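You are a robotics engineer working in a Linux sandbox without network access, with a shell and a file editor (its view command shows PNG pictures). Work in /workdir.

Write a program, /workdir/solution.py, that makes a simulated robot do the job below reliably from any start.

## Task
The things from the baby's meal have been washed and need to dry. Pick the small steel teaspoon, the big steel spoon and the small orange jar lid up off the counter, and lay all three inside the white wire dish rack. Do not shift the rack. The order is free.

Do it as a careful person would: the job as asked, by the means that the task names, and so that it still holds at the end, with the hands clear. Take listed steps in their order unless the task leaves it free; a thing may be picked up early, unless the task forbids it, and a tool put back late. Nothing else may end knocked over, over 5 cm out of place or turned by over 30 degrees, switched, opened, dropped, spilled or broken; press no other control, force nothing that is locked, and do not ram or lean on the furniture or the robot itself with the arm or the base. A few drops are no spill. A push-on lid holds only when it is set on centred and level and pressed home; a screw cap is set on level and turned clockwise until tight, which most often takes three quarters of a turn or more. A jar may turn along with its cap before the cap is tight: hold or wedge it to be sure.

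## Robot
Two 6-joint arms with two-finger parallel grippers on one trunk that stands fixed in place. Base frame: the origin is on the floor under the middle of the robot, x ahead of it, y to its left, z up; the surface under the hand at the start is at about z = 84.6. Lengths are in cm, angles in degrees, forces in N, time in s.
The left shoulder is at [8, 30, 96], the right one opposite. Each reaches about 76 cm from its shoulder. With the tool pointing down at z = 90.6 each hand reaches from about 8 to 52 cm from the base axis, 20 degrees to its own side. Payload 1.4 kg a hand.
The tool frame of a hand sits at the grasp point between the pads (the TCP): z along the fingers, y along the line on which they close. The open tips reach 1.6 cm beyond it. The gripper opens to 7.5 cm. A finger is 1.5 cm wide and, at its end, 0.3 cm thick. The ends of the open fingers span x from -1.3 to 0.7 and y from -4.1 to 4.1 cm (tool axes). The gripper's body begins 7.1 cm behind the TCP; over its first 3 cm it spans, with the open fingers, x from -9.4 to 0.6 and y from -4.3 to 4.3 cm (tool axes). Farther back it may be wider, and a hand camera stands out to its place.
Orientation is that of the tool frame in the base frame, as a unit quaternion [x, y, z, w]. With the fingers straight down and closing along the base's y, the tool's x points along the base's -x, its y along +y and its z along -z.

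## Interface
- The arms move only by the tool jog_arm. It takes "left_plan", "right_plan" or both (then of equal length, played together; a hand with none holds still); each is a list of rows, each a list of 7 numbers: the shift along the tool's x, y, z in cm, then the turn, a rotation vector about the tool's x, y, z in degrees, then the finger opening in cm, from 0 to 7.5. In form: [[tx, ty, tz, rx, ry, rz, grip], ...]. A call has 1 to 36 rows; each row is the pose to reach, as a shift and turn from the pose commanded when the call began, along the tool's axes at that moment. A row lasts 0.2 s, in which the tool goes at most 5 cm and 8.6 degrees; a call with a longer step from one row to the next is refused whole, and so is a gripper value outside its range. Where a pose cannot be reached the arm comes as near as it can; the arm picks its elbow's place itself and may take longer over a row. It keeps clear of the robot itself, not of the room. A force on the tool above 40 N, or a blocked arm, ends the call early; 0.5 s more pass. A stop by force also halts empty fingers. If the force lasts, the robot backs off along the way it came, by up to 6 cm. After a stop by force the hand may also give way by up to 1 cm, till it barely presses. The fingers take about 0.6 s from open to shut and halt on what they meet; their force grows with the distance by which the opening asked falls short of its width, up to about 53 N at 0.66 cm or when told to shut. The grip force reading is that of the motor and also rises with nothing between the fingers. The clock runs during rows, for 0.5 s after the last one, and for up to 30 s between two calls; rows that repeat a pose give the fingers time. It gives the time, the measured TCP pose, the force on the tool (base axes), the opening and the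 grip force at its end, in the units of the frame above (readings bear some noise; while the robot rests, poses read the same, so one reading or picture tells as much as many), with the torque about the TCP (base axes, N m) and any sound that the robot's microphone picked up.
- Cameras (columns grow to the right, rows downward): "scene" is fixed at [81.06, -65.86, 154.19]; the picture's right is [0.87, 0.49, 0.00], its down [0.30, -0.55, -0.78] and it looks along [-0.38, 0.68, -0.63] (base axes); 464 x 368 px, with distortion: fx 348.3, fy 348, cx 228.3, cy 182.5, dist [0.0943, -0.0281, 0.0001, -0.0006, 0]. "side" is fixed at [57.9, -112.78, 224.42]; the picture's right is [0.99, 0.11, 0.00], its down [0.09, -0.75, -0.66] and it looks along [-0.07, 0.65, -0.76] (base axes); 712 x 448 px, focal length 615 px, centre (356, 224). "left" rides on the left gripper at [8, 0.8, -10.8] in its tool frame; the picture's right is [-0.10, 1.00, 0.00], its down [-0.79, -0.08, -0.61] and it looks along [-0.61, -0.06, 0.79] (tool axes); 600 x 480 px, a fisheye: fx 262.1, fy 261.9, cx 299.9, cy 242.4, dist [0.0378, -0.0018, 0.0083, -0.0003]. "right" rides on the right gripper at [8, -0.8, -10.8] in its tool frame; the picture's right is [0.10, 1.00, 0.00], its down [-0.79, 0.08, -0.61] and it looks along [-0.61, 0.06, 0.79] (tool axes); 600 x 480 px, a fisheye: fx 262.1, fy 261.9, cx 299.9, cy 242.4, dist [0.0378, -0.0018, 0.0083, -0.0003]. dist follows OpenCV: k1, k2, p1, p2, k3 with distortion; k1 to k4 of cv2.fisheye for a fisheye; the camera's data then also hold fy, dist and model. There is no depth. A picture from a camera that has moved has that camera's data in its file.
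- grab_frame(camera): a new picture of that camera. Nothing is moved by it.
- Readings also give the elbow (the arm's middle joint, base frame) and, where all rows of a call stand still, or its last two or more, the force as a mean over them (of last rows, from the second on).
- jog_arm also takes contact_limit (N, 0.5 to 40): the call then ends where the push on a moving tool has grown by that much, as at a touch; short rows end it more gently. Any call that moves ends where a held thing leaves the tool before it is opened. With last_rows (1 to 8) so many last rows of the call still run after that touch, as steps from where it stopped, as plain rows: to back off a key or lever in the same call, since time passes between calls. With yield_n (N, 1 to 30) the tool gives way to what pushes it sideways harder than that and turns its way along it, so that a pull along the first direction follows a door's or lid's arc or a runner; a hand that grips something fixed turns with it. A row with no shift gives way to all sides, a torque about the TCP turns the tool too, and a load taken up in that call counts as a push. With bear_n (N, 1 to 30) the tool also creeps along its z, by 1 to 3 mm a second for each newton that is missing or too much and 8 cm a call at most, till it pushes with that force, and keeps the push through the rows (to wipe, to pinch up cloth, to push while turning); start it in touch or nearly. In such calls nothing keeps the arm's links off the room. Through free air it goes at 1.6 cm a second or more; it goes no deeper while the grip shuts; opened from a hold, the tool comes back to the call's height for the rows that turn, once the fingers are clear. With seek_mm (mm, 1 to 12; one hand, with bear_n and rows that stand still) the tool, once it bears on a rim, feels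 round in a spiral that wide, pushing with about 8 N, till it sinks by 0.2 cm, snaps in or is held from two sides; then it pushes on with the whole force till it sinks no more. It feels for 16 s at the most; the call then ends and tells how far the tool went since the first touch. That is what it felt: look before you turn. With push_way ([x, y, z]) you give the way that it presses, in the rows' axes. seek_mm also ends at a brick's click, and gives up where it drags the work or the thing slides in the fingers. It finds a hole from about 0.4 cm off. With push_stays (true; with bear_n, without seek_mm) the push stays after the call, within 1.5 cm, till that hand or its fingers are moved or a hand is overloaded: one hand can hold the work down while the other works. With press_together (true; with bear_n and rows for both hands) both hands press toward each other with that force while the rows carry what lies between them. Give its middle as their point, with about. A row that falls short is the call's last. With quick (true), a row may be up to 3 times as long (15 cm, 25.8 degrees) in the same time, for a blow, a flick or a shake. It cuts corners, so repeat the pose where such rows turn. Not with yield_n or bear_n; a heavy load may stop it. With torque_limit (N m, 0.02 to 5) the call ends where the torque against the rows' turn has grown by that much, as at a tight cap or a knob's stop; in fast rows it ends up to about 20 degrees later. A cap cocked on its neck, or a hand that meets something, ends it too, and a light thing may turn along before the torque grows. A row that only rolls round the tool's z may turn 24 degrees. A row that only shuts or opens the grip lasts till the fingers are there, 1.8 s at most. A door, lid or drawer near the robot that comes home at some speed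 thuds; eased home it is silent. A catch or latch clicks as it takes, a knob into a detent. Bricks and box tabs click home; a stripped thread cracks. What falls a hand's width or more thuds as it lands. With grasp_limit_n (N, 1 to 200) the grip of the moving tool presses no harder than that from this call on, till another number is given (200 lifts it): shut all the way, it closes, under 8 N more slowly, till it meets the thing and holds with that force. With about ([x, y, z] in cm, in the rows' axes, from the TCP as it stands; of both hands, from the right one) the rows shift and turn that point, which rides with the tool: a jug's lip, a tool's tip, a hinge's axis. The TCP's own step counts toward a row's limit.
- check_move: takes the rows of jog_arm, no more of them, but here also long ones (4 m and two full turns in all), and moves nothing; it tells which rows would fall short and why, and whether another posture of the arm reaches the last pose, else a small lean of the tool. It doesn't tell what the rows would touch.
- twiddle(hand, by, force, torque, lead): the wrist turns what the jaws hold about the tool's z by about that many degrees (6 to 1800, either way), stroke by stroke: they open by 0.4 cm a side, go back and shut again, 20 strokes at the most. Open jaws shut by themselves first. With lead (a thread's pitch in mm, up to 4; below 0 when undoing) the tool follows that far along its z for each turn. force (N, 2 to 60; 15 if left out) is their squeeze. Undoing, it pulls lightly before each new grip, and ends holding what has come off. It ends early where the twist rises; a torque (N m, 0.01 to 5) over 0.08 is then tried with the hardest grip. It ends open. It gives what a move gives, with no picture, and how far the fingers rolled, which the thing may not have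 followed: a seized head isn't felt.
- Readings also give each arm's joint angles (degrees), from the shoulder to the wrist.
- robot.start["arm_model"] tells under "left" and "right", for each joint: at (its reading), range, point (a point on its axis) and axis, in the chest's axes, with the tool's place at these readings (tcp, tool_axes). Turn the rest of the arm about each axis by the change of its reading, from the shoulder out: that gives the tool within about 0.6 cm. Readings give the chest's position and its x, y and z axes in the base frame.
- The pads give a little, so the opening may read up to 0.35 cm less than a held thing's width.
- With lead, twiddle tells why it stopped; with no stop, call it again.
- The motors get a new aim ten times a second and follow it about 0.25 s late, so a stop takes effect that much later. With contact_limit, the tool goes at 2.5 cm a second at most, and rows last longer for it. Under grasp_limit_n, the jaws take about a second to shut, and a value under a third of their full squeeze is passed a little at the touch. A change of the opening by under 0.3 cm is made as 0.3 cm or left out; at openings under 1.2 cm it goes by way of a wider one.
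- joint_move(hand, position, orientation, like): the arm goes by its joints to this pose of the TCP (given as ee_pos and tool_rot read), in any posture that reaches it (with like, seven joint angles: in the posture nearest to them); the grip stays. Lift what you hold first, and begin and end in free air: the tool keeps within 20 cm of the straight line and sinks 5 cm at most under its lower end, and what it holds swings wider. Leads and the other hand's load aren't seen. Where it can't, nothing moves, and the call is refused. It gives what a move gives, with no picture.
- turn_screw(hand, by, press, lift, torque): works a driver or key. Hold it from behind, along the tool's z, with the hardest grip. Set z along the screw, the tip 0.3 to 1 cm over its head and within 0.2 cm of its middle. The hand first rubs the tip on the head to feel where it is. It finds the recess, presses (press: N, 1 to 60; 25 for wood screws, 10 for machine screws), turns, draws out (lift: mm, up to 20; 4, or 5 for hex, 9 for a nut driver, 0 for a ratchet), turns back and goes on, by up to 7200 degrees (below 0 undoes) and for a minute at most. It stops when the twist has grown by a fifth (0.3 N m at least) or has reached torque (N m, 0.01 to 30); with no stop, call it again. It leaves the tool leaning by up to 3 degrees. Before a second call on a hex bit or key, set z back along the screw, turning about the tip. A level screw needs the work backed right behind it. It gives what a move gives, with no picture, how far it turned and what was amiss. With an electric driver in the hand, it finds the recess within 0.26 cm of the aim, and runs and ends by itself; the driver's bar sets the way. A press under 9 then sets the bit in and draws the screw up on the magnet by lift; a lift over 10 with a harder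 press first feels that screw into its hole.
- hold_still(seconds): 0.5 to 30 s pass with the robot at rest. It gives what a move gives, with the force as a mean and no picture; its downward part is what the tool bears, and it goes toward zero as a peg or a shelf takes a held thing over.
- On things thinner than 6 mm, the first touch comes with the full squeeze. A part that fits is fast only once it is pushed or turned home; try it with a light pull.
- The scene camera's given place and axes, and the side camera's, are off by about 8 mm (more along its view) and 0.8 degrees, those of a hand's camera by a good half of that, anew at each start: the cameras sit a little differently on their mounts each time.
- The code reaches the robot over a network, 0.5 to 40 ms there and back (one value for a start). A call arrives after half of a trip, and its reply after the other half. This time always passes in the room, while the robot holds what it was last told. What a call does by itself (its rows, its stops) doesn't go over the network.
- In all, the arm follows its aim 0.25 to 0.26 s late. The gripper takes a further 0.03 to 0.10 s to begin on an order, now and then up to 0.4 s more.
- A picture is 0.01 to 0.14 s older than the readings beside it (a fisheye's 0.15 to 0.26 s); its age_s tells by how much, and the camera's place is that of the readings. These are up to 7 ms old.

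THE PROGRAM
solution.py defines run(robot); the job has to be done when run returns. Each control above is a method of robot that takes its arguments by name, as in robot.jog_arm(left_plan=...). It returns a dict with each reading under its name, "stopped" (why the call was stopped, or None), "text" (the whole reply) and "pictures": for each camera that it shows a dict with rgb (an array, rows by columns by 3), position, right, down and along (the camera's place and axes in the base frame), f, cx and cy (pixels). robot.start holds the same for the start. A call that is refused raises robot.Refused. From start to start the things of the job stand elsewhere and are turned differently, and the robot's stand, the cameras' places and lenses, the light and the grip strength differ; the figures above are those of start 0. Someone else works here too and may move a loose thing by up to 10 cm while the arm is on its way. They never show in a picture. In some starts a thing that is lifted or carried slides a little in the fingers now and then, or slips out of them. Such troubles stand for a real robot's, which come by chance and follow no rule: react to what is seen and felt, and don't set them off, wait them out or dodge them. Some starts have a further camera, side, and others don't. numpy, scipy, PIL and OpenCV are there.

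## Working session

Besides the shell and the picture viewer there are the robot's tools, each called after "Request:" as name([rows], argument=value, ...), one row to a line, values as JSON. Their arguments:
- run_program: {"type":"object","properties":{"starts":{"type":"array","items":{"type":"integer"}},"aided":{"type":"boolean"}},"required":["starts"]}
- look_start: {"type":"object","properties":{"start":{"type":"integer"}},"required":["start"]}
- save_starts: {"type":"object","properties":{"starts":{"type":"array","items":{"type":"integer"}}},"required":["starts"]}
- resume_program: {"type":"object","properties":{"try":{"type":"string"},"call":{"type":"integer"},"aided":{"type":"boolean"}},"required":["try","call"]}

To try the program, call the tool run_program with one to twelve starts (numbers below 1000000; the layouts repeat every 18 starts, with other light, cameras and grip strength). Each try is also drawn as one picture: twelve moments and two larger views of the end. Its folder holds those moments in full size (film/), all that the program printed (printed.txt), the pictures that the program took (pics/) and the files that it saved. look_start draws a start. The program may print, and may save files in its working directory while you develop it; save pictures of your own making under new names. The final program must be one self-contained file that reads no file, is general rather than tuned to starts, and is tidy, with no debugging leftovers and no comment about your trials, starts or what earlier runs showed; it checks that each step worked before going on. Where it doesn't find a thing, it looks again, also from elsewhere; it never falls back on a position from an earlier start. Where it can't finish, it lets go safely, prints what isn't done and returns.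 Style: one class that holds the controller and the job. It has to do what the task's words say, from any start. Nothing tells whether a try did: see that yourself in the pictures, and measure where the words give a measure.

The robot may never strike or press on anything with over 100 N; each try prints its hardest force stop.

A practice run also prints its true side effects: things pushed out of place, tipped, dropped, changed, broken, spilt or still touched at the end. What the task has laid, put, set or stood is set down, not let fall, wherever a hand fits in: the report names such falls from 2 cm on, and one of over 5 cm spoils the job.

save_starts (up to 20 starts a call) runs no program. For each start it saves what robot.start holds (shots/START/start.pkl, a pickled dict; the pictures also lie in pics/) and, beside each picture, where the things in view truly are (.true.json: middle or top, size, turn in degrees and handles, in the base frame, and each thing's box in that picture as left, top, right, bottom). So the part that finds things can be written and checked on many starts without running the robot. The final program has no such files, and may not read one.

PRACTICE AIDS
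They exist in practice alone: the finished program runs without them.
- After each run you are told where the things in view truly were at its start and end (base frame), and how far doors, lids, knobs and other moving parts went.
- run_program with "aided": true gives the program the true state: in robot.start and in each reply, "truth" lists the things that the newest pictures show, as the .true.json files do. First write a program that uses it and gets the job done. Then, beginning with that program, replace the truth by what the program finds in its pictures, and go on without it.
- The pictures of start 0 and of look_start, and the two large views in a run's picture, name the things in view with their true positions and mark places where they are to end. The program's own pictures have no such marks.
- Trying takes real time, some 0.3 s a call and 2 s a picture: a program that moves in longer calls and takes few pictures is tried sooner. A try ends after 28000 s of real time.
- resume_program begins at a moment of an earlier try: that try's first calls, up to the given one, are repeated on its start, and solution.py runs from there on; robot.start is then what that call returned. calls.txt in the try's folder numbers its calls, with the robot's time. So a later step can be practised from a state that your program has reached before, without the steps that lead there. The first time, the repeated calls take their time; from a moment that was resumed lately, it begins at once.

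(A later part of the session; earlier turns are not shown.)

```bash
cd /workdir && ls -la . src dev runs && wc -l src/*
```

```text
.:
total 48
drwxr-xr-x  8 agent agent  4096 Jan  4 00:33 .
drwxr-xr-x 22 root  root   4096 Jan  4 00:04 ..
drwxr-xr-x  2 agent agent  4096 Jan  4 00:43 dev
drwxr-xr-x  2 agent agent  4096 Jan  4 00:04 pics
drwxr-xr-x  6 agent agent  4096 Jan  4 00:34 runs
drwxr-xr-x 22 agent agent  4096 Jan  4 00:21 shots
-rw-r--r--  1 agent agent 10937 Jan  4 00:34 solution.py
drwxr-xr-x  2 agent agent  4096 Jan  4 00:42 src
drwxr-xr-x  3 agent agent  4096 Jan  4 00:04 start0

dev:
total 8376
drwxr-xr-x 2 agent agent    4096 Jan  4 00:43 .
drwxr-xr-x 8 agent agent    4096 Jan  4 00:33 ..
-rw-r--r-- 1 agent agent 2308287 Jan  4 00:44 a.png
-rw-r--r-- 1 agent agent  898035 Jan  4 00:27 b.png
-rw-r--r-- 1 agent agent    3186 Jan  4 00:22 base.py
-rw-r--r-- 1 agent agent    1998 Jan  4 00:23 ex1.py
-rw-r--r-- 1 agent agent    2948 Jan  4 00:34 ex2.py
-rw-r--r-- 1 agent agent    1117 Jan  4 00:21 lay.py
-rw-r--r-- 1 agent agent   26764 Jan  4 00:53 lib.py
-rw-r--r-- 1 agent agent 1740266 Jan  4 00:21 m0.png
-rw-r--r-- 1 agent agent 1782219 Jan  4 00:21 m1.png
-rw-r--r-- 1 agent agent 1709493 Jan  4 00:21 m2.png
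-rw-r--r-- 1 agent agent      44 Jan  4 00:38 mk.sh
-rw-r--r-- 1 agent agent     536 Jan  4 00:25 mont.py
-rw-r--r-- 1 agent agent    3682 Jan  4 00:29 plan0.py
-rw-r--r-- 1 agent agent     823 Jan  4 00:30 plan1.py
-rw-r--r-- 1 agent agent    5429 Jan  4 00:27 rackfit.py
-rw-r--r-- 1 agent agent     599 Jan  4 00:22 t1.py
-rw-r--r-- 1 agent agent    1256 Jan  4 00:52 t10.py
-rw-r--r-- 1 agent agent    1006 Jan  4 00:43 t11.py
-rw-r--r-- 1 agent agent    1093 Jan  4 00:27 t2.py
-rw-r--r-- 1 agent agent    2310 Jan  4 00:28 t3.py
-rw-r--r-- 1 agent agent     486 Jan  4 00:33 t4.py
-rw-r--r-- 1 agent agent     311 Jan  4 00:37 t5.py
-rw-r--r-- 1 agent agent     576 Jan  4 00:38 t6.py
-rw-r--r-- 1 agent agent    1846 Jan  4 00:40 t7.py
-rw-r--r-- 1 agent agent    2097 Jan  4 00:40 t8.py
-rw-r--r-- 1 agent agent     884 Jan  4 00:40 t9.py
-rw-r--r-- 1 agent agent     364 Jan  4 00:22 z.py

runs:
total 24
drwxr-xr-x 6 agent agent 4096 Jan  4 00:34 .
drwxr-xr-x 8 agent agent 4096 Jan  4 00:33 ..
drwxr-xr-x 4 agent agent 4096 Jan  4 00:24 002_start0
drwxr-xr-x 4 agent agent 4096 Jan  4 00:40 003_start21
drwxr-xr-x 4 agent agent 4096 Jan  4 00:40 003_start29
drwxr-xr-x 4 agent agent 4096 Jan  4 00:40 003_start32

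src:
total 44
drwxr-xr-x 2 agent agent 4096 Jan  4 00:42 .
drwxr-xr-x 8 agent agent 4096 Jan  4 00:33 ..
-rw-r--r-- 1 agent agent 5540 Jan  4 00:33 10_geom.py
-rw-r--r-- 1 agent agent 7311 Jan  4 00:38 20_rack.py
-rw-r--r-- 1 agent agent 9078 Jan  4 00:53 30_things.py
-rw-r--r-- 1 agent agent 2449 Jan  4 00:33 40_arm.py
-rw-r--r-- 1 agent agent 2386 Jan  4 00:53 45_hand.py
  140 src/10_geom.py
  151 src/20_rack.py
  168 src/30_things.py
   51 src/40_arm.py
   41 src/45_hand.py
  551 total
```

```bash
cd /workdir && cat src/10_geom.py src/20_rack.py
```

```text
"""Lays the teaspoon, the big spoon and the orange jar lid in the wire dish rack.

The rack's wires are the common reference: every picture is registered on them, which gives
the counter's plane and the true pose of a hand. Unless said otherwise, places are in the rack's
frame (x along it, y across it, z up from the counter), lengths in cm and angles in degrees.
"""
import itertools
from types import SimpleNamespace

import cv2
import numpy as np
from numpy.linalg import inv, norm
from scipy.optimize import least_squares
from scipy.spatial.transform import Rotation

# ---------------------------------------------------------------- geometry


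def unit(v):
    return v / (norm(v, axis=-1, keepdims=True) + 1e-12)


def pose(rotation=np.eye(3), place=(0, 0, 0)):
    """A 4 x 4 transform, or a stack of them."""
    rotation, place = np.asarray(rotation, float), np.asarray(place, float)
    out = np.zeros(np.broadcast_shapes(rotation.shape[:-2], place.shape[:-1]) + (4, 4))
    out[..., :3, :3], out[..., :3, 3], out[..., 3, 3] = rotation, place, 1
    return out


def turn(axis, angle):
    """Rotation matrices about the axis 0, 1 or 2."""
    angle = np.radians(angle)
    i, j = (axis + 1) % 3, (axis + 2) % 3
    out = np.zeros(np.shape(angle) + (3, 3))
    out[..., axis, axis] = 1
    out[..., i, i] = out[..., j, j] = np.cos(angle)
    out[..., j, i], out[..., i, j] = np.sin(angle), -np.sin(angle)
    return out


def from_six(six):
    """The transform for a shift and a rotation vector."""
    six = np.asarray(six, float)
    return pose(Rotation.from_rotvec(six[..., 3:], degrees=True).as_matrix(), six[..., :3])


def to_six(transform):
    vector = Rotation.from_matrix(transform[..., :3, :3]).as_rotvec(degrees=True)
    return np.concatenate([transform[..., :3, 3], vector], -1)


def flat(spot, height=0.0):
    """The transform of something that lies level at x, y and heading."""
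    spot = np.asarray(spot, float)
    return pose(turn(2, spot[..., 2]), np.stack([spot[..., 0], spot[..., 1], 0 * spot[..., 0] + height], -1))


def moved(transform, points):
    """Rows of points under a transform, or under each of a stack."""
    return np.asarray(points) @ np.swapaxes(transform[..., :3, :3], -1, -2) + transform[..., None, :3, 3]


def grid(*axes):
    return np.stack(np.meshgrid(*axes, indexing="ij"), -1).reshape(-1, len(axes)).astype(float)


def climb(score, seeds, spread, rng, rounds=8, children=24, shrink=0.7):
    """Random local search from each seed at once; gives the peaks and their scores, best first."""
    best = np.array(seeds, float)
    for k in range(rounds):
        trial = best[:, None] + rng.normal(size=(len(best), children, best.shape[1])) * spread * shrink ** k
        trial[:, 0] = best
        value = score(trial.reshape(-1, best.shape[1])).reshape(len(best), children)
        best = trial[np.arange(len(best)), value.argmax(1)]
    order = np.argsort(-value.max(1))
    return best[order], value.max(1)[order]


# ---------------------------------------------------------------- cameras


def read_view(picture):
    """A picture with its lens; eye is the camera's pose in the base frame as the robot tells it."""
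    axes = np.c_[picture["right"], picture["down"], picture["along"]]
    rgb = np.asarray(picture["rgb"], np.float32) / 255
    return SimpleNamespace(
        rgb=rgb, eye=pose(Rotation.from_matrix(axes).as_matrix(), picture["position"]),
        focal=np.array([picture["f"], picture.get("fy", picture["f"])]),
        centre=np.array([picture["cx"], picture["cy"]]),
        dist=np.array(picture.get("dist", np.zeros(5)), float),
        fisheye=picture.get("model") == "fisheye", free=np.ones(rgb.shape[:2], np.float32))


def pixels(view, points):
    """Where points, given in the camera's frame, show in the picture."""
    x, y, z, k = points[..., 0], points[..., 1], points[..., 2], view.dist
    if view.fisheye:
        r = np.hypot(x, y) + 1e-9
        angle = np.minimum(np.arctan2(r, z), 1.7)
        a2 = angle * angle
        gain = angle * (1 + a2 * (k[0] + a2 * (k[1] + a2 * (k[2] + a2 * k[3])))) / r
        u, v = x * gain, y * gain
    else:
        x, y = x / np.maximum(z, 1e-3), y / np.maximum(z, 1e-3)
        r2 = np.minimum(x * x + y * y, 1.0)
        gain = 1 + r2 * (k[0] + r2 * (k[1] + r2 * k[4]))
        u = x * gain + 2 * k[2] * x * y + k[3] * (r2 + 2 * x * x)
        v = y * gain + 2 * k[3] * x * y + k[2] * (r2 + 2 * y * y)
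    return np.stack([u, v], -1) * view.focal + view.centre


def rays(view, uv):
    """The directions of pixels in the camera's frame."""
    flat_uv = ((np.asarray(uv, float) - view.centre) / view.focal).reshape(-1, 1, 2)
    undistort = cv2.fisheye.undistortPoints if view.fisheye else cv2.undistortPoints
    return unit(np.c_[undistort(flat_uv, np.eye(3), view.dist)[:, 0], np.ones(len(flat_uv))])


def project(view, points):
    return pixels(view, (points - view.eye[:3, 3]) @ view.eye[:3, :3])


def sample(image, uv):
    """The image's values at any array of pixel places; zero outside."""
    count = uv[..., 0].size
    places = np.zeros((-(-count // 1024) * 1024, 2), np.float32)
    places[:count] = np.clip(uv.reshape(-1, 2), -9, 9999)
    out = cv2.remap(image, places.reshape(-1, 1024, 2), None, cv2.INTER_LINEAR)
    return out.reshape((-1,) + image.shape[2:])[:count].reshape(uv.shape[:-1] + image.shape[2:])


def blur(image, sigma):
    return cv2.GaussianBlur(image, (0, 0), sigma)


def disc(size):
    return cv2.getStructuringElement(cv2.MORPH_ELLIPSE, (size, size))


# ---------------------------------------------------------------- the rack

# half length, half width, height and wire radius of the three loops
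LOOPS = ((18.65, 14.15, 12.15, 0.35), (18.47, 13.97, 7.28, 0.2), (18.11, 13.62, 2.15, 0.28))
CORNER = 1.9
CROSS_WIRES = np.r_[15.5, 12.5, np.arange(8.5, -16, -3)]
LONG_WIRES = (-7.95, -0.28, 8.98)
HOOP_SPAN, HOOP_TOP = (-0.5, 9.45), 9.4
RACK_FLOOR = 2.3


def rack_model():
    """Points along the rack's wires, with the wire's direction and radius at each."""
    parts = []

    def wire(a, b, count, radius):
        a, b = np.array(a, float), np.array(b, float)
        points = a + np.outer((np.arange(count) + 0.5) / count, b - a)
        parts.append(np.c_[points, np.tile([*unit(b - a), radius], (count, 1))])

    for x, y, z, radius in LOOPS:
        for s in (1, -1):
            wire((CORNER - x, s * y, z), (x - CORNER, s * y, z), 28, radius)
            wire((s * x, CORNER - y, z), (s * x, y - CORNER, z), 24, radius)
            for t in (1, -1):
                arc = [(s * (x - CORNER + CORNER * np.cos(a)), t * (y - CORNER + CORNER * np.sin(a)), z)
                       for a in np.linspace(0, np.pi / 2, 5)]
                for a, b in zip(arc, arc[1:]):
                    wire(a, b, 1, radius)
    for x in CROSS_WIRES:
        wire((x, -12, 2.13), (x, 12, 2.13), 16, 0.18)
        for s in (1, -1):
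            wire((x, s * 13.5, 3), (x, s * 14.1, 11.5), 6, 0.18)
    near, far = HOOP_SPAN
    for x in CROSS_WIRES[2:] + 0.4:
        wire((x, near + 1.5, HOOP_TOP), (x, far - 1.5, HOOP_TOP), 6, 0.16)
        wire((x, near, 2.5), (x, near + 0.4, 6.5), 3, 0.16)
        wire((x, far, 2.5), (x, far - 0.4, 6.5), 3, 0.16)
    for y in LONG_WIRES:
        wire((-17, y, 1.85), (17, y, 1.85), 26, 0.2)
    rows = np.vstack(parts)
    return SimpleNamespace(points=rows[:, :3], along=rows[:, 3:6], radius=rows[:, 6])


WIRES = rack_model()


def whiteness(view):
    white = np.sqrt(view.rgb.min(2))
    return white / np.percentile(white, 99)


def wire_likeness(view):
    """A map that is high on thin white lines and about zero on average."""
    lines = cv2.morphologyEx(blur(whiteness(view), 0.6), cv2.MORPH_TOPHAT, disc(17 if view.fisheye else 7))
    lines = np.clip(lines, 0.03, 0.22) * view.free
    return (blur(lines, 1.8 if view.fisheye else 1.0) - blur(lines, 7)) * view.free


def wire_offsets(view, white, eye, reach):
    """For each model point: whether it is in view, whether a wire shows near it, and where."""
    local = moved(inv(eye), WIRES.points)
    uv = pixels(view, local)
    tangent = unit(pixels(view, local + 0.1 * WIRES.along @ eye[:3, :3]) - uv)
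    normal = np.c_[-tangent[:, 1], tangent[:, 0]]
    half = WIRES.radius * view.focal[0] / norm(local, axis=1)
    steps = np.linspace(-reach, reach, int(reach * 8) + 1)

    def profile(side):
        return sample(white, uv[:, None] + (steps + side[:, None])[..., None] * normal[:, None])

    middle = (profile(0 * half) + profile(0.6 * half) + profile(-0.6 * half)) / 3
    left, right = profile(half + 1.5), profile(-half - 1.5)
    ridge = middle - (left + right) / 2
    rows, peak = np.arange(len(uv)), (ridge * np.exp(-0.5 * (steps / reach) ** 2)).argmax(1)
    for _ in range(3):
        peak = np.clip(peak, 1, len(steps) - 2)
        peak += np.argmax([ridge[rows, peak + k] for k in (-1, 0, 1)], 0) - 1
    shown = sample(view.free, uv) > 0.99
    found = shown & (peak > 0) & (peak < len(steps) - 1)
    found &= ((middle - np.maximum(left, right))[rows, peak] > 0.04)
    found &= np.abs(left - right)[rows, peak] < 0.7 * ridge[rows, peak]
    return shown, found, uv + steps[peak, None] * normal, normal


def snap_to_wires(view, white, eye):
    """Refines a camera's pose on the wires; gives it with the share and count of points that fit."""
    for reach in np.array([3, 2.5, 2, 1.5, 1.5]) * (1.6 if view.fisheye else 1):
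        shown, found, uv, normal = wire_offsets(view, white, eye, reach)
        if found.sum() < 30:
            return SimpleNamespace(eye=eye, share=0.0, count=0, information=np.zeros((6, 6)))
        nudged = eye @ from_six(np.r_[np.zeros((1, 6)), 1e-3 * np.eye(6)])
        miss = ((pixels(view, moved(inv(nudged), WIRES.points[found])) - uv[found]) * normal[found]).sum(-1)
        miss, slope, step = miss[0], (miss[1:] - miss[0]).T / 1e-3, np.zeros(6)
        for _ in range(5):
            weight = 1 / (1 + ((miss + slope @ step) / (reach / 4)) ** 2)
            information = slope.T @ (slope * weight[:, None])
            step = -np.linalg.solve(information + 0.3 * np.eye(6), slope.T @ (weight * miss))
        eye = eye @ from_six(step)
    count = int((np.abs(miss + slope @ step) < (0.9 if view.fisheye else 0.6)).sum())
    return SimpleNamespace(eye=eye, share=count / shown.sum(), count=count, information=information)


def register(view, spread, rng):
    """The camera's true pose near view.eye, found on the rack's wires; None if they do not show."""
    shown = sample(view.free, project(view, WIRES.points)) > 0.5
    if shown.sum() < 120:
        return None
    points = WIRES.points[shown][::max(1, shown.sum() // 220)]
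    likeness, white = wire_likeness(view), whiteness(view)

    def score(six):
        local = moved(inv(view.eye @ from_six(six)), points).astype(np.float32)
        return sample(likeness, pixels(view, local)).sum(1)

    for count, width in ((1500, 1.0), (8000, 1.6)):
        trial = rng.normal(size=(count, 6)) * spread * width
        peaks, _ = climb(score, trial[np.argsort(-score(trial))[:count // 130]], np.repeat([0.35, 0.7], 3), rng,
                         rounds=10, children=40, shrink=0.85)
        fit = max((snap_to_wires(view, white, view.eye @ from_six(six)) for six in peaks[:6]), key=lambda f: f.count)
        fit = snap_to_wires(view, white, fit.eye)
        if fit.share > 0.45 and fit.count > 70:
            return fit
    return None


def find_rack(view, counter):
    """Searches a fixed camera's picture for the rack; gives the fit of the camera's pose to it, or None."""
    cell, half = 0.5, 50
    xs, ys = np.arange(5, 110, cell), np.arange(-70, 80, cell)
    likeness, white = wire_likeness(view), whiteness(view)
    layers = []
    for z in (2.1, LOOPS[1][2], HOOP_TOP, LOOPS[0][2]):
        plan = sample(likeness, project(view, grid(xs, ys, [counter + z]))).reshape(len(xs), len(ys))
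        layers.append((blur(plan, 0.7), WIRES.points[np.abs(WIRES.points[:, 2] - z) < 0.3]))
    guesses = []
    for heading in range(0, 360, 2):
        total = 0
        for plan, points in layers:
            stencil = np.zeros((2 * half + 1, 2 * half + 1), np.float32)
            cells = np.rint(points @ turn(2, heading).T / cell).astype(int) + half
            stencil[cells[:, 0], cells[:, 1]] = 1
            total = total + cv2.matchTemplate(plan, stencil, cv2.TM_CCORR)
        i, j = np.unravel_index(total.argmax(), total.shape)
        guesses.append((total[i, j], xs[i + half], ys[j + half], heading))
    fits = [snap_to_wires(view, white, inv(flat([x, y, heading + flip], counter)) @ view.eye)
            for _, x, y, heading in sorted(guesses, reverse=True)[:6] for flip in (0, 180)]
    fit = snap_to_wires(view, white, max(fits, key=lambda f: f.count).eye)
    return fit if fit.share > 0.27 and fit.count > 200 else None
```

```bash
cd /workdir && cat src/30_things.py src/40_arm.py src/45_hand.py
```

```text
# ---------------------------------------------------------------- the things

SPOON_SCALE = {"teaspoon": 1.0, "spoon": 1.35}
LID_RADIUS, LID_HEIGHT = 2.55, 1.2
# the teaspoon's handle from its end to the neck: place, half width, height; the bowl lies toward +x
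HANDLE = np.array([(-7, 0.1, 0.2), (-6.8, 0.36, 0.18), (-6.3, 0.47, 0.15), (-5, 0.47, 0.16), (-3, 0.4, 0.42),
                   (0, 0.26, 0.93), (2.2, 0.23, 1.22)])


def handle_at(x):
    return np.interp(x, HANDLE[:, 0], HANDLE[:, 1]), np.interp(x, HANDLE[:, 0], HANDLE[:, 2])


def shape_of(name):
    """A thing's outline (points, their directions and parts) and the balls that fill it."""
    if name == "lid":
        angle = np.linspace(0, 2 * np.pi, 40, endpoint=False)
        ring = np.c_[np.cos(angle), np.sin(angle), 0 * angle]
        balls = np.c_[np.r_[ring[::4] * (LID_RADIUS - 0.6), [[0, 0, 0]]] + [0, 0, 0.6], np.full(11, 0.6)]
        return SimpleNamespace(points=ring * LID_RADIUS + [0, 0, LID_HEIGHT / 2], along=ring @ turn(2, 90).T,
                               parts=np.array([ring[:, 0] > 0, ring[:, 0] <= 0], float), balls=balls)
    x = np.r_[-6.98, -6.8, np.linspace(-6.4, 2.0, 18)]
    angle = np.radians(np.linspace(155, 6, 14))
    handle = np.c_[x, np.transpose(handle_at(x))]
    bowl = np.c_[4.7 + 2.3 * np.cos(angle), 1.45 * np.sin(angle) * (1 - 0.1 * np.cos(angle)), 0.95 - 0.15 * np.cos(angle)]
    side = np.r_[handle, bowl]
    along = unit(np.r_[np.gradient(handle, axis=0), np.gradient(bowl, axis=0)])
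    in_bowl = np.tile(side[:, 0] > 2.3, 2)
    x = np.linspace(-6.7, 2.2, 9)
    balls = np.r_[np.c_[x, 0 * x, np.maximum(handle_at(x)[1], 0.3), 0 * x + 0.3],
                  [(3.3, 0, 0.65, 0.6), (4.6, 0.85, 0.65, 0.6), (4.6, -0.85, 0.65, 0.6), (4.6, 0, 0.6, 0.6), (6.4, 0, 0.65, 0.6)]]
    scale = SPOON_SCALE[name]
    return SimpleNamespace(points=np.r_[side, side * [1, -1, 1]] * scale, along=np.r_[along, along * [1, -1, 1]],
                           parts=np.array([in_bowl, ~in_bowl], float), balls=balls * scale)


SHAPES = {name: shape_of(name) for name in ("spoon", "teaspoon", "lid")}


def orangeness(rgb):
    red, green, blue = np.moveaxis(rgb + 0.015, -1, 0)
    return np.clip(np.log(red / np.sqrt(green * blue)), 0, 1.1)


def edge_field(name, rgb):
    """Edge directions as doubled-angle vectors, of length one on a clear edge of such a thing."""
    image = blur(rgb, 0.8)
    image = orangeness(image)[..., None] if name == "lid" else np.log(image + 0.25 * np.median(image) + 0.01)
    dy, dx = np.gradient(image, axis=(0, 1))
    xx, yy, xy = (dx * dx).mean(2), (dy * dy).mean(2), (dx * dy).mean(2)
    power = xx + yy
    crest = np.sqrt(power / (cv2.dilate(power, disc(3)) + 1e-9))
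    weight = crest / (power + (0.06 if name == "lid" else 0.045) ** 2)
    return np.dstack([(xx - yy) * weight, 2 * xy * weight]).astype(np.float32)


def doubled(direction):
    """The doubled-angle vector of the normal to a line with this direction."""
    x, y = np.moveaxis(unit(direction), -1, 0)
    return np.stack([y * y - x * x, -2 * x * y], -1)


def prepare(view):
    """Adds to a view, whose pose is known, what the search for things needs."""
    view.clear = view.free.copy()
    ends = [np.rint(project(view, WIRES.points + s * WIRES.along) * 8).astype(int).tolist() for s in (-0.8, 0.8)]
    widths = 2.2 * WIRES.radius * view.focal[0] / np.maximum(norm(WIRES.points - view.eye[:3, 3], axis=1), 2)
    ahead = (WIRES.points - view.eye[:3, 3]) @ view.eye[:3, 2] > 0.5
    for k in np.flatnonzero(ahead):
        cv2.line(view.clear, ends[0][k], ends[1][k], 0, int(widths[k] + (3 if view.fisheye else 1.5)), shift=3)
    view.edges = {name: edge_field(name, view.rgb) for name in ("lid", "spoon")}
    view.edges["teaspoon"] = view.edges["spoon"]
    return view


def without(view, name, place):
    """A copy of the view in which a known thing is blanked out."""
    clear = view.clear.copy()
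    balls = SHAPES[name].balls
    middles = moved(place, balls[:, :3])
    radii = (balls[:, 3] + 0.6) * view.focal[0] / np.maximum(norm(middles - view.eye[:3, 3], axis=1), 2)
    for uv, radius in zip(project(view, middles).astype(int).tolist(), radii):
        cv2.circle(clear, uv, int(radius + 1), 0, -1)
    return SimpleNamespace(**{**vars(view), "clear": clear})


def outline_score(name, views, soft=0.0):
    """A function that tells, from 0 to 1, how well the views show the thing at each of some poses."""
    shape = SHAPES[name]
    maps = [np.dstack([view.edges[name] * view.clear[..., None], view.clear]) for view in views]
    if soft:
        maps = [blur(m, soft * (1 if view.fisheye else 0.4)) for m, view in zip(maps, views)]

    def score(poses):
        points, along = moved(poses, shape.points), shape.along @ np.swapaxes(poses[:, :3, :3], 1, 2)
        agreed = seen = orange = 0
        for view, field in zip(views, maps):
            outline = points
            if name == "lid":
                far_side = ((points - points.mean(1, keepdims=True)) * (points - view.eye[:3, 3])).sum(-1)
                outline = points + np.sign(far_side)[..., None] * 0.45 * LID_HEIGHT * poses[:, None, :3, 2]
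                top = project(view, moved(poses, shape.points[::3] * [0.7, 0.7, 2]))
                orange = orange + ((orangeness(sample(view.rgb, top)) > 0.55) * sample(view.clear, top)).mean(1)
            uv = project(view, outline)
            found = sample(field, uv) * (1 if view.fisheye else 0.5)
            agreed = agreed + (found[..., :2] * doubled(project(view, outline + 0.1 * along) - uv)).sum(-1)
            seen = seen + found[..., 2]
        parts = agreed @ shape.parts.T / np.maximum(seen @ shape.parts.T, 0.5 * shape.parts.sum(1))
        return (parts.mean(1) + parts.min(1)) / 2 * (np.minimum(0.3 + 3 * orange, 1) if name == "lid" else 1)

    return score


def standing_out(name, views, place):
    """From 0 to 1: how far a spoon's bowl and handle both differ from a plain ground round them."""
    shape = SHAPES[name]
    outward = shape.along @ turn(2, 90).T * np.sign(shape.points[:, 1:2]) * [1, 1, 0]
    probes = moved(place, np.stack([shape.points * [0.98, 0.5, 1], shape.points + 0.5 * outward, shape.points + 1.1 * outward]))
    odd, seen = np.zeros((2, 2, 3))
    for view in views:
        uv = project(view, probes)
        colour = np.log(sample(view.rgb, uv) + 0.02)
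        weight = (sample(view.clear, uv) > 0.9) * (1 if view.fisheye else 0.5)
        for k, part in enumerate(shape.parts):
            ground = colour[1:][weight[1:] * part > 0]
            if len(ground) > 8:
                gap = colour - np.median(ground, 0)
                odd[k] += (np.clip(np.maximum(gap, -0.6 * gap).max(-1) / 0.2 - 0.7, 0, 1) * weight) @ part
                seen[k] += weight @ part
    share = odd / np.maximum(seen, 10)
    contrast = np.maximum(share[:, 0] - share[:, 1:].mean(1), 0)
    return (contrast.mean() + contrast.min()) / 2


def fit_outline(name, views, seeds, rng, height=0.0, spread=0.5):
    """The best place (x, y, heading) of a lying thing near any of the seeds, and its merit from 0 to 1."""
    scale = np.array([1, 1, 0 if name == "lid" else 7])
    rough, fine = outline_score(name, views, 2.0), outline_score(name, views)
    spots, _ = climb(lambda s: rough(flat(s, height)), seeds, spread * scale, rng, rounds=5, children=40, shrink=0.75)
    spots, merits = climb(lambda s: fine(flat(s, height)), spots[:16], 0.2 * scale, rng, rounds=6, children=30)
    if name != "lid":
        merits = np.sqrt(np.maximum(merits, 0) * [standing_out(name, views, flat(spot, height)) for spot in spots])
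    return spots[merits.argmax()], merits.max()


def proposals(name, view, low, high, height=0.0, count=10):
    """Likely places of a thing within a rectangle, by matching its outline on the view's plan."""
    cell, half, shape = 0.25, 42, SHAPES[name]
    xs, ys = (np.arange(a - half * cell, b + half * cell, cell / 2) for a, b in zip(low, high))
    uv = project(view, grid(xs, ys, [height + 0.7])).reshape(len(xs), len(ys), 2)
    field = edge_field(name, sample(view.rgb, uv)) * sample(view.clear, uv)[..., None]
    field = np.ascontiguousarray(blur(field, 2.5 if name == "lid" else 1.3)[::2, ::2])
    best = heading_at = 0
    for heading in [0] if name == "lid" else range(0, 360, 4):
        stencil = np.zeros((2 * half + 1, 2 * half + 1, 2), np.float32)
        cells = np.rint(shape.points @ turn(2, heading).T / cell).astype(int) + half
        stencil[cells[:, 0], cells[:, 1]] = (doubled((shape.along @ turn(2, heading).T)[:, 1::-1])
                                             * (1 + (name != "lid") * shape.parts[0][:, None]))
        match = cv2.matchTemplate(field, stencil, cv2.TM_CCORR)
        heading_at, best = np.where(match > best, heading, heading_at), np.maximum(best, match)
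    spots = []
    for _ in range(count):
        i, j = np.unravel_index(best.argmax(), best.shape)
        spots.append((xs[2 * (i + half)], ys[2 * (j + half)], heading_at[i, j]))
        cv2.circle(best, (int(j), int(i)), 14, -1, -1)
    return spots


# ---------------------------------------------------------------- the arms

UPPER_ARM, FOREARM, ELBOW_CROOK, SHOULDER_OUT, WRIST_LINK = 26.4, 25.23, 13.77, 2.0, 7.39
TCP_FROM_WRIST = np.array([4.4, 0, 16.63])
JOINT_LOW = np.array([-120, -60, 30, -84, -80, -113])
JOINT_HIGH = np.array([120, 100, 150, 84, 80, 113])


def wrist_frame(root, q):
    """The frame at the wrist's centre, ahead of the last two joints, for joint angles q."""
    upper, fore = np.radians(q[..., 1]), np.radians(q[..., 1] + q[..., 2] - ELBOW_CROOK)
    pitch = q[..., 1] + q[..., 2] + q[..., 3]
    link = np.radians(pitch)
    out = SHOULDER_OUT + UPPER_ARM * np.sin(upper) + FOREARM * np.sin(fore) + WRIST_LINK * np.sin(link)
    up = UPPER_ARM * np.cos(upper) + FOREARM * np.cos(fore) + WRIST_LINK * np.cos(link)
    swing = np.radians(q[..., 0])
    place = np.stack([out * np.cos(swing), out * np.sin(swing), up], -1)
    return root @ pose(turn(2, q[..., 0]) @ turn(1, pitch), place)


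def forward(root, q):
    """The tool's pose for the angles of swing, shoulder, elbow, wrist pitch, wrist yaw and roll."""
    rotation = turn(0, -q[..., 4]) @ turn(2, q[..., 5])
    return wrist_frame(root, q) @ pose(rotation, rotation @ TCP_FROM_WRIST)


def inverse(root, tool):
    """The joint angles for tool poses; a pose beyond reach gives a straight elbow."""
    tool = inv(root) @ tool
    axes = tool[..., :3, :3]
    wrist = tool[..., :3, 3] - axes @ TCP_FROM_WRIST
    swing = np.degrees(np.arctan2(wrist[..., 1], wrist[..., 0]))
    axes = turn(2, -swing) @ axes
    pitch = np.pi - np.arctan2(axes[..., 0, 2], -axes[..., 2, 2])
    yaw = np.arcsin(np.clip(axes[..., 1, 2], -1, 1))
    axes = turn(1, -np.degrees(pitch)) @ axes
    roll = np.arctan2(-axes[..., 0, 1], axes[..., 0, 0])
    out = np.hypot(wrist[..., 0], wrist[..., 1]) - SHOULDER_OUT - WRIST_LINK * np.sin(pitch)
    up = wrist[..., 2] - WRIST_LINK * np.cos(pitch)
    cosine = (out ** 2 + up ** 2 - UPPER_ARM ** 2 - FOREARM ** 2) / (2 * UPPER_ARM * FOREARM)
    bend = np.arccos(np.clip(cosine, -1, 1))
    shoulder = np.arctan2(out, up) - np.arctan2(FOREARM * np.sin(bend), UPPER_ARM + FOREARM * np.cos(bend))
    elbow = bend + np.radians(ELBOW_CROOK)
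    return np.stack([swing, *np.degrees([shoulder, elbow, pitch - shoulder - elbow, yaw, roll])], -1)


def within_range(q):
    """How far joint angles stay inside their limits."""
    return np.minimum(q - JOINT_LOW, JOINT_HIGH - q).min(-1)


# ---------------------------------------------------------------- the hand

FINGER_EDGE = np.array([(0.7, 0, 1.7), (0.7, 0.3, 1.7), (-0.6, 0, 1.7), (-2.4, 0, -0.3), (-4.8, 0, -4), (0.7, 0.9, -0.6),
                        (0.6, 2.6, -4.6), (0.6, 2.6, -6.5), (-9, 2.6, -6.5), (-9, 0, -6.5)])


def open_pixels(view, mount, opening):
    """The part of a hand camera's picture that shows the room, not the hand or the lens's rim."""
    rows, columns = np.indices(view.free.shape)
    free = (np.hypot(columns - view.centre[0], rows - view.centre[1]) < 1.12 * view.focal[0]).astype(np.uint8)
    solids = [(FINGER_EDGE + [0, opening / 2, 0]) * [1, s, 1] for s in (1, -1)]
    solids += [grid([-9, 0.7], np.linspace(-4.8, 4.8, 5), [-8.5, -6]), grid([-7, -1.5], [-3, 3], [-16, -8])]
    for solid in solids:
        outline = cv2.convexHull(pixels(view, moved(inv(mount), solid)).astype(np.int32))
        cv2.fillConvexPoly(free, outline, 0)
    return cv2.erode(free, disc(7)).astype(np.float32)


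def mount_shift(view, mount, opening):
    """How far a hand camera sits from its told place, by the dark fingertips before a light wall."""
    tips = np.array([[0.55, s * (opening / 2 + 0.1), 1.6] for s in (-1, 1)])
    grey = blur(np.sqrt(view.rgb.mean(2)), 0.7)
    seen = []
    for u, v in np.rint(pixels(view, moved(inv(mount), tips))).astype(int):
        patch = cv2.resize(grey[v - 35:v + 55, u - 40:u + 40], None, fx=4, fy=4, interpolation=cv2.INTER_CUBIC)
        dark, light = np.percentile(patch[-80:], 25), np.median(patch[:160])
        _, labels, stats, _ = cv2.connectedComponentsWithStats((patch < 0.45 * dark + 0.55 * light).astype(np.uint8))
        if light < 1.2 * dark or len(stats) < 2:
            return None
        rows, columns = np.nonzero(labels == 1 + stats[1:, cv2.CC_STAT_AREA].argmax())
        if rows.min() < 8 or np.ptp(columns[rows < rows.min() + 40]) > 64:
            return None
        seen.append([u - 40.4 + columns[rows < rows.min() + 5].mean() / 4, v - 35.5 + rows.min() / 4])
    sight = rays(view, seen) @ mount[:3, :3].T
    across = np.eye(3) - sight[:, :, None] * sight[:, None]
    place = np.linalg.solve(across.sum(0), np.einsum("nij,nj->i", across, tips))
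    miss = norm(np.einsum("nij,nj->ni", across, tips - place), axis=1).max()
    shift = place - mount[:3, 3]
    return shift if miss < 0.15 and norm(shift) < 1.8 else None
```

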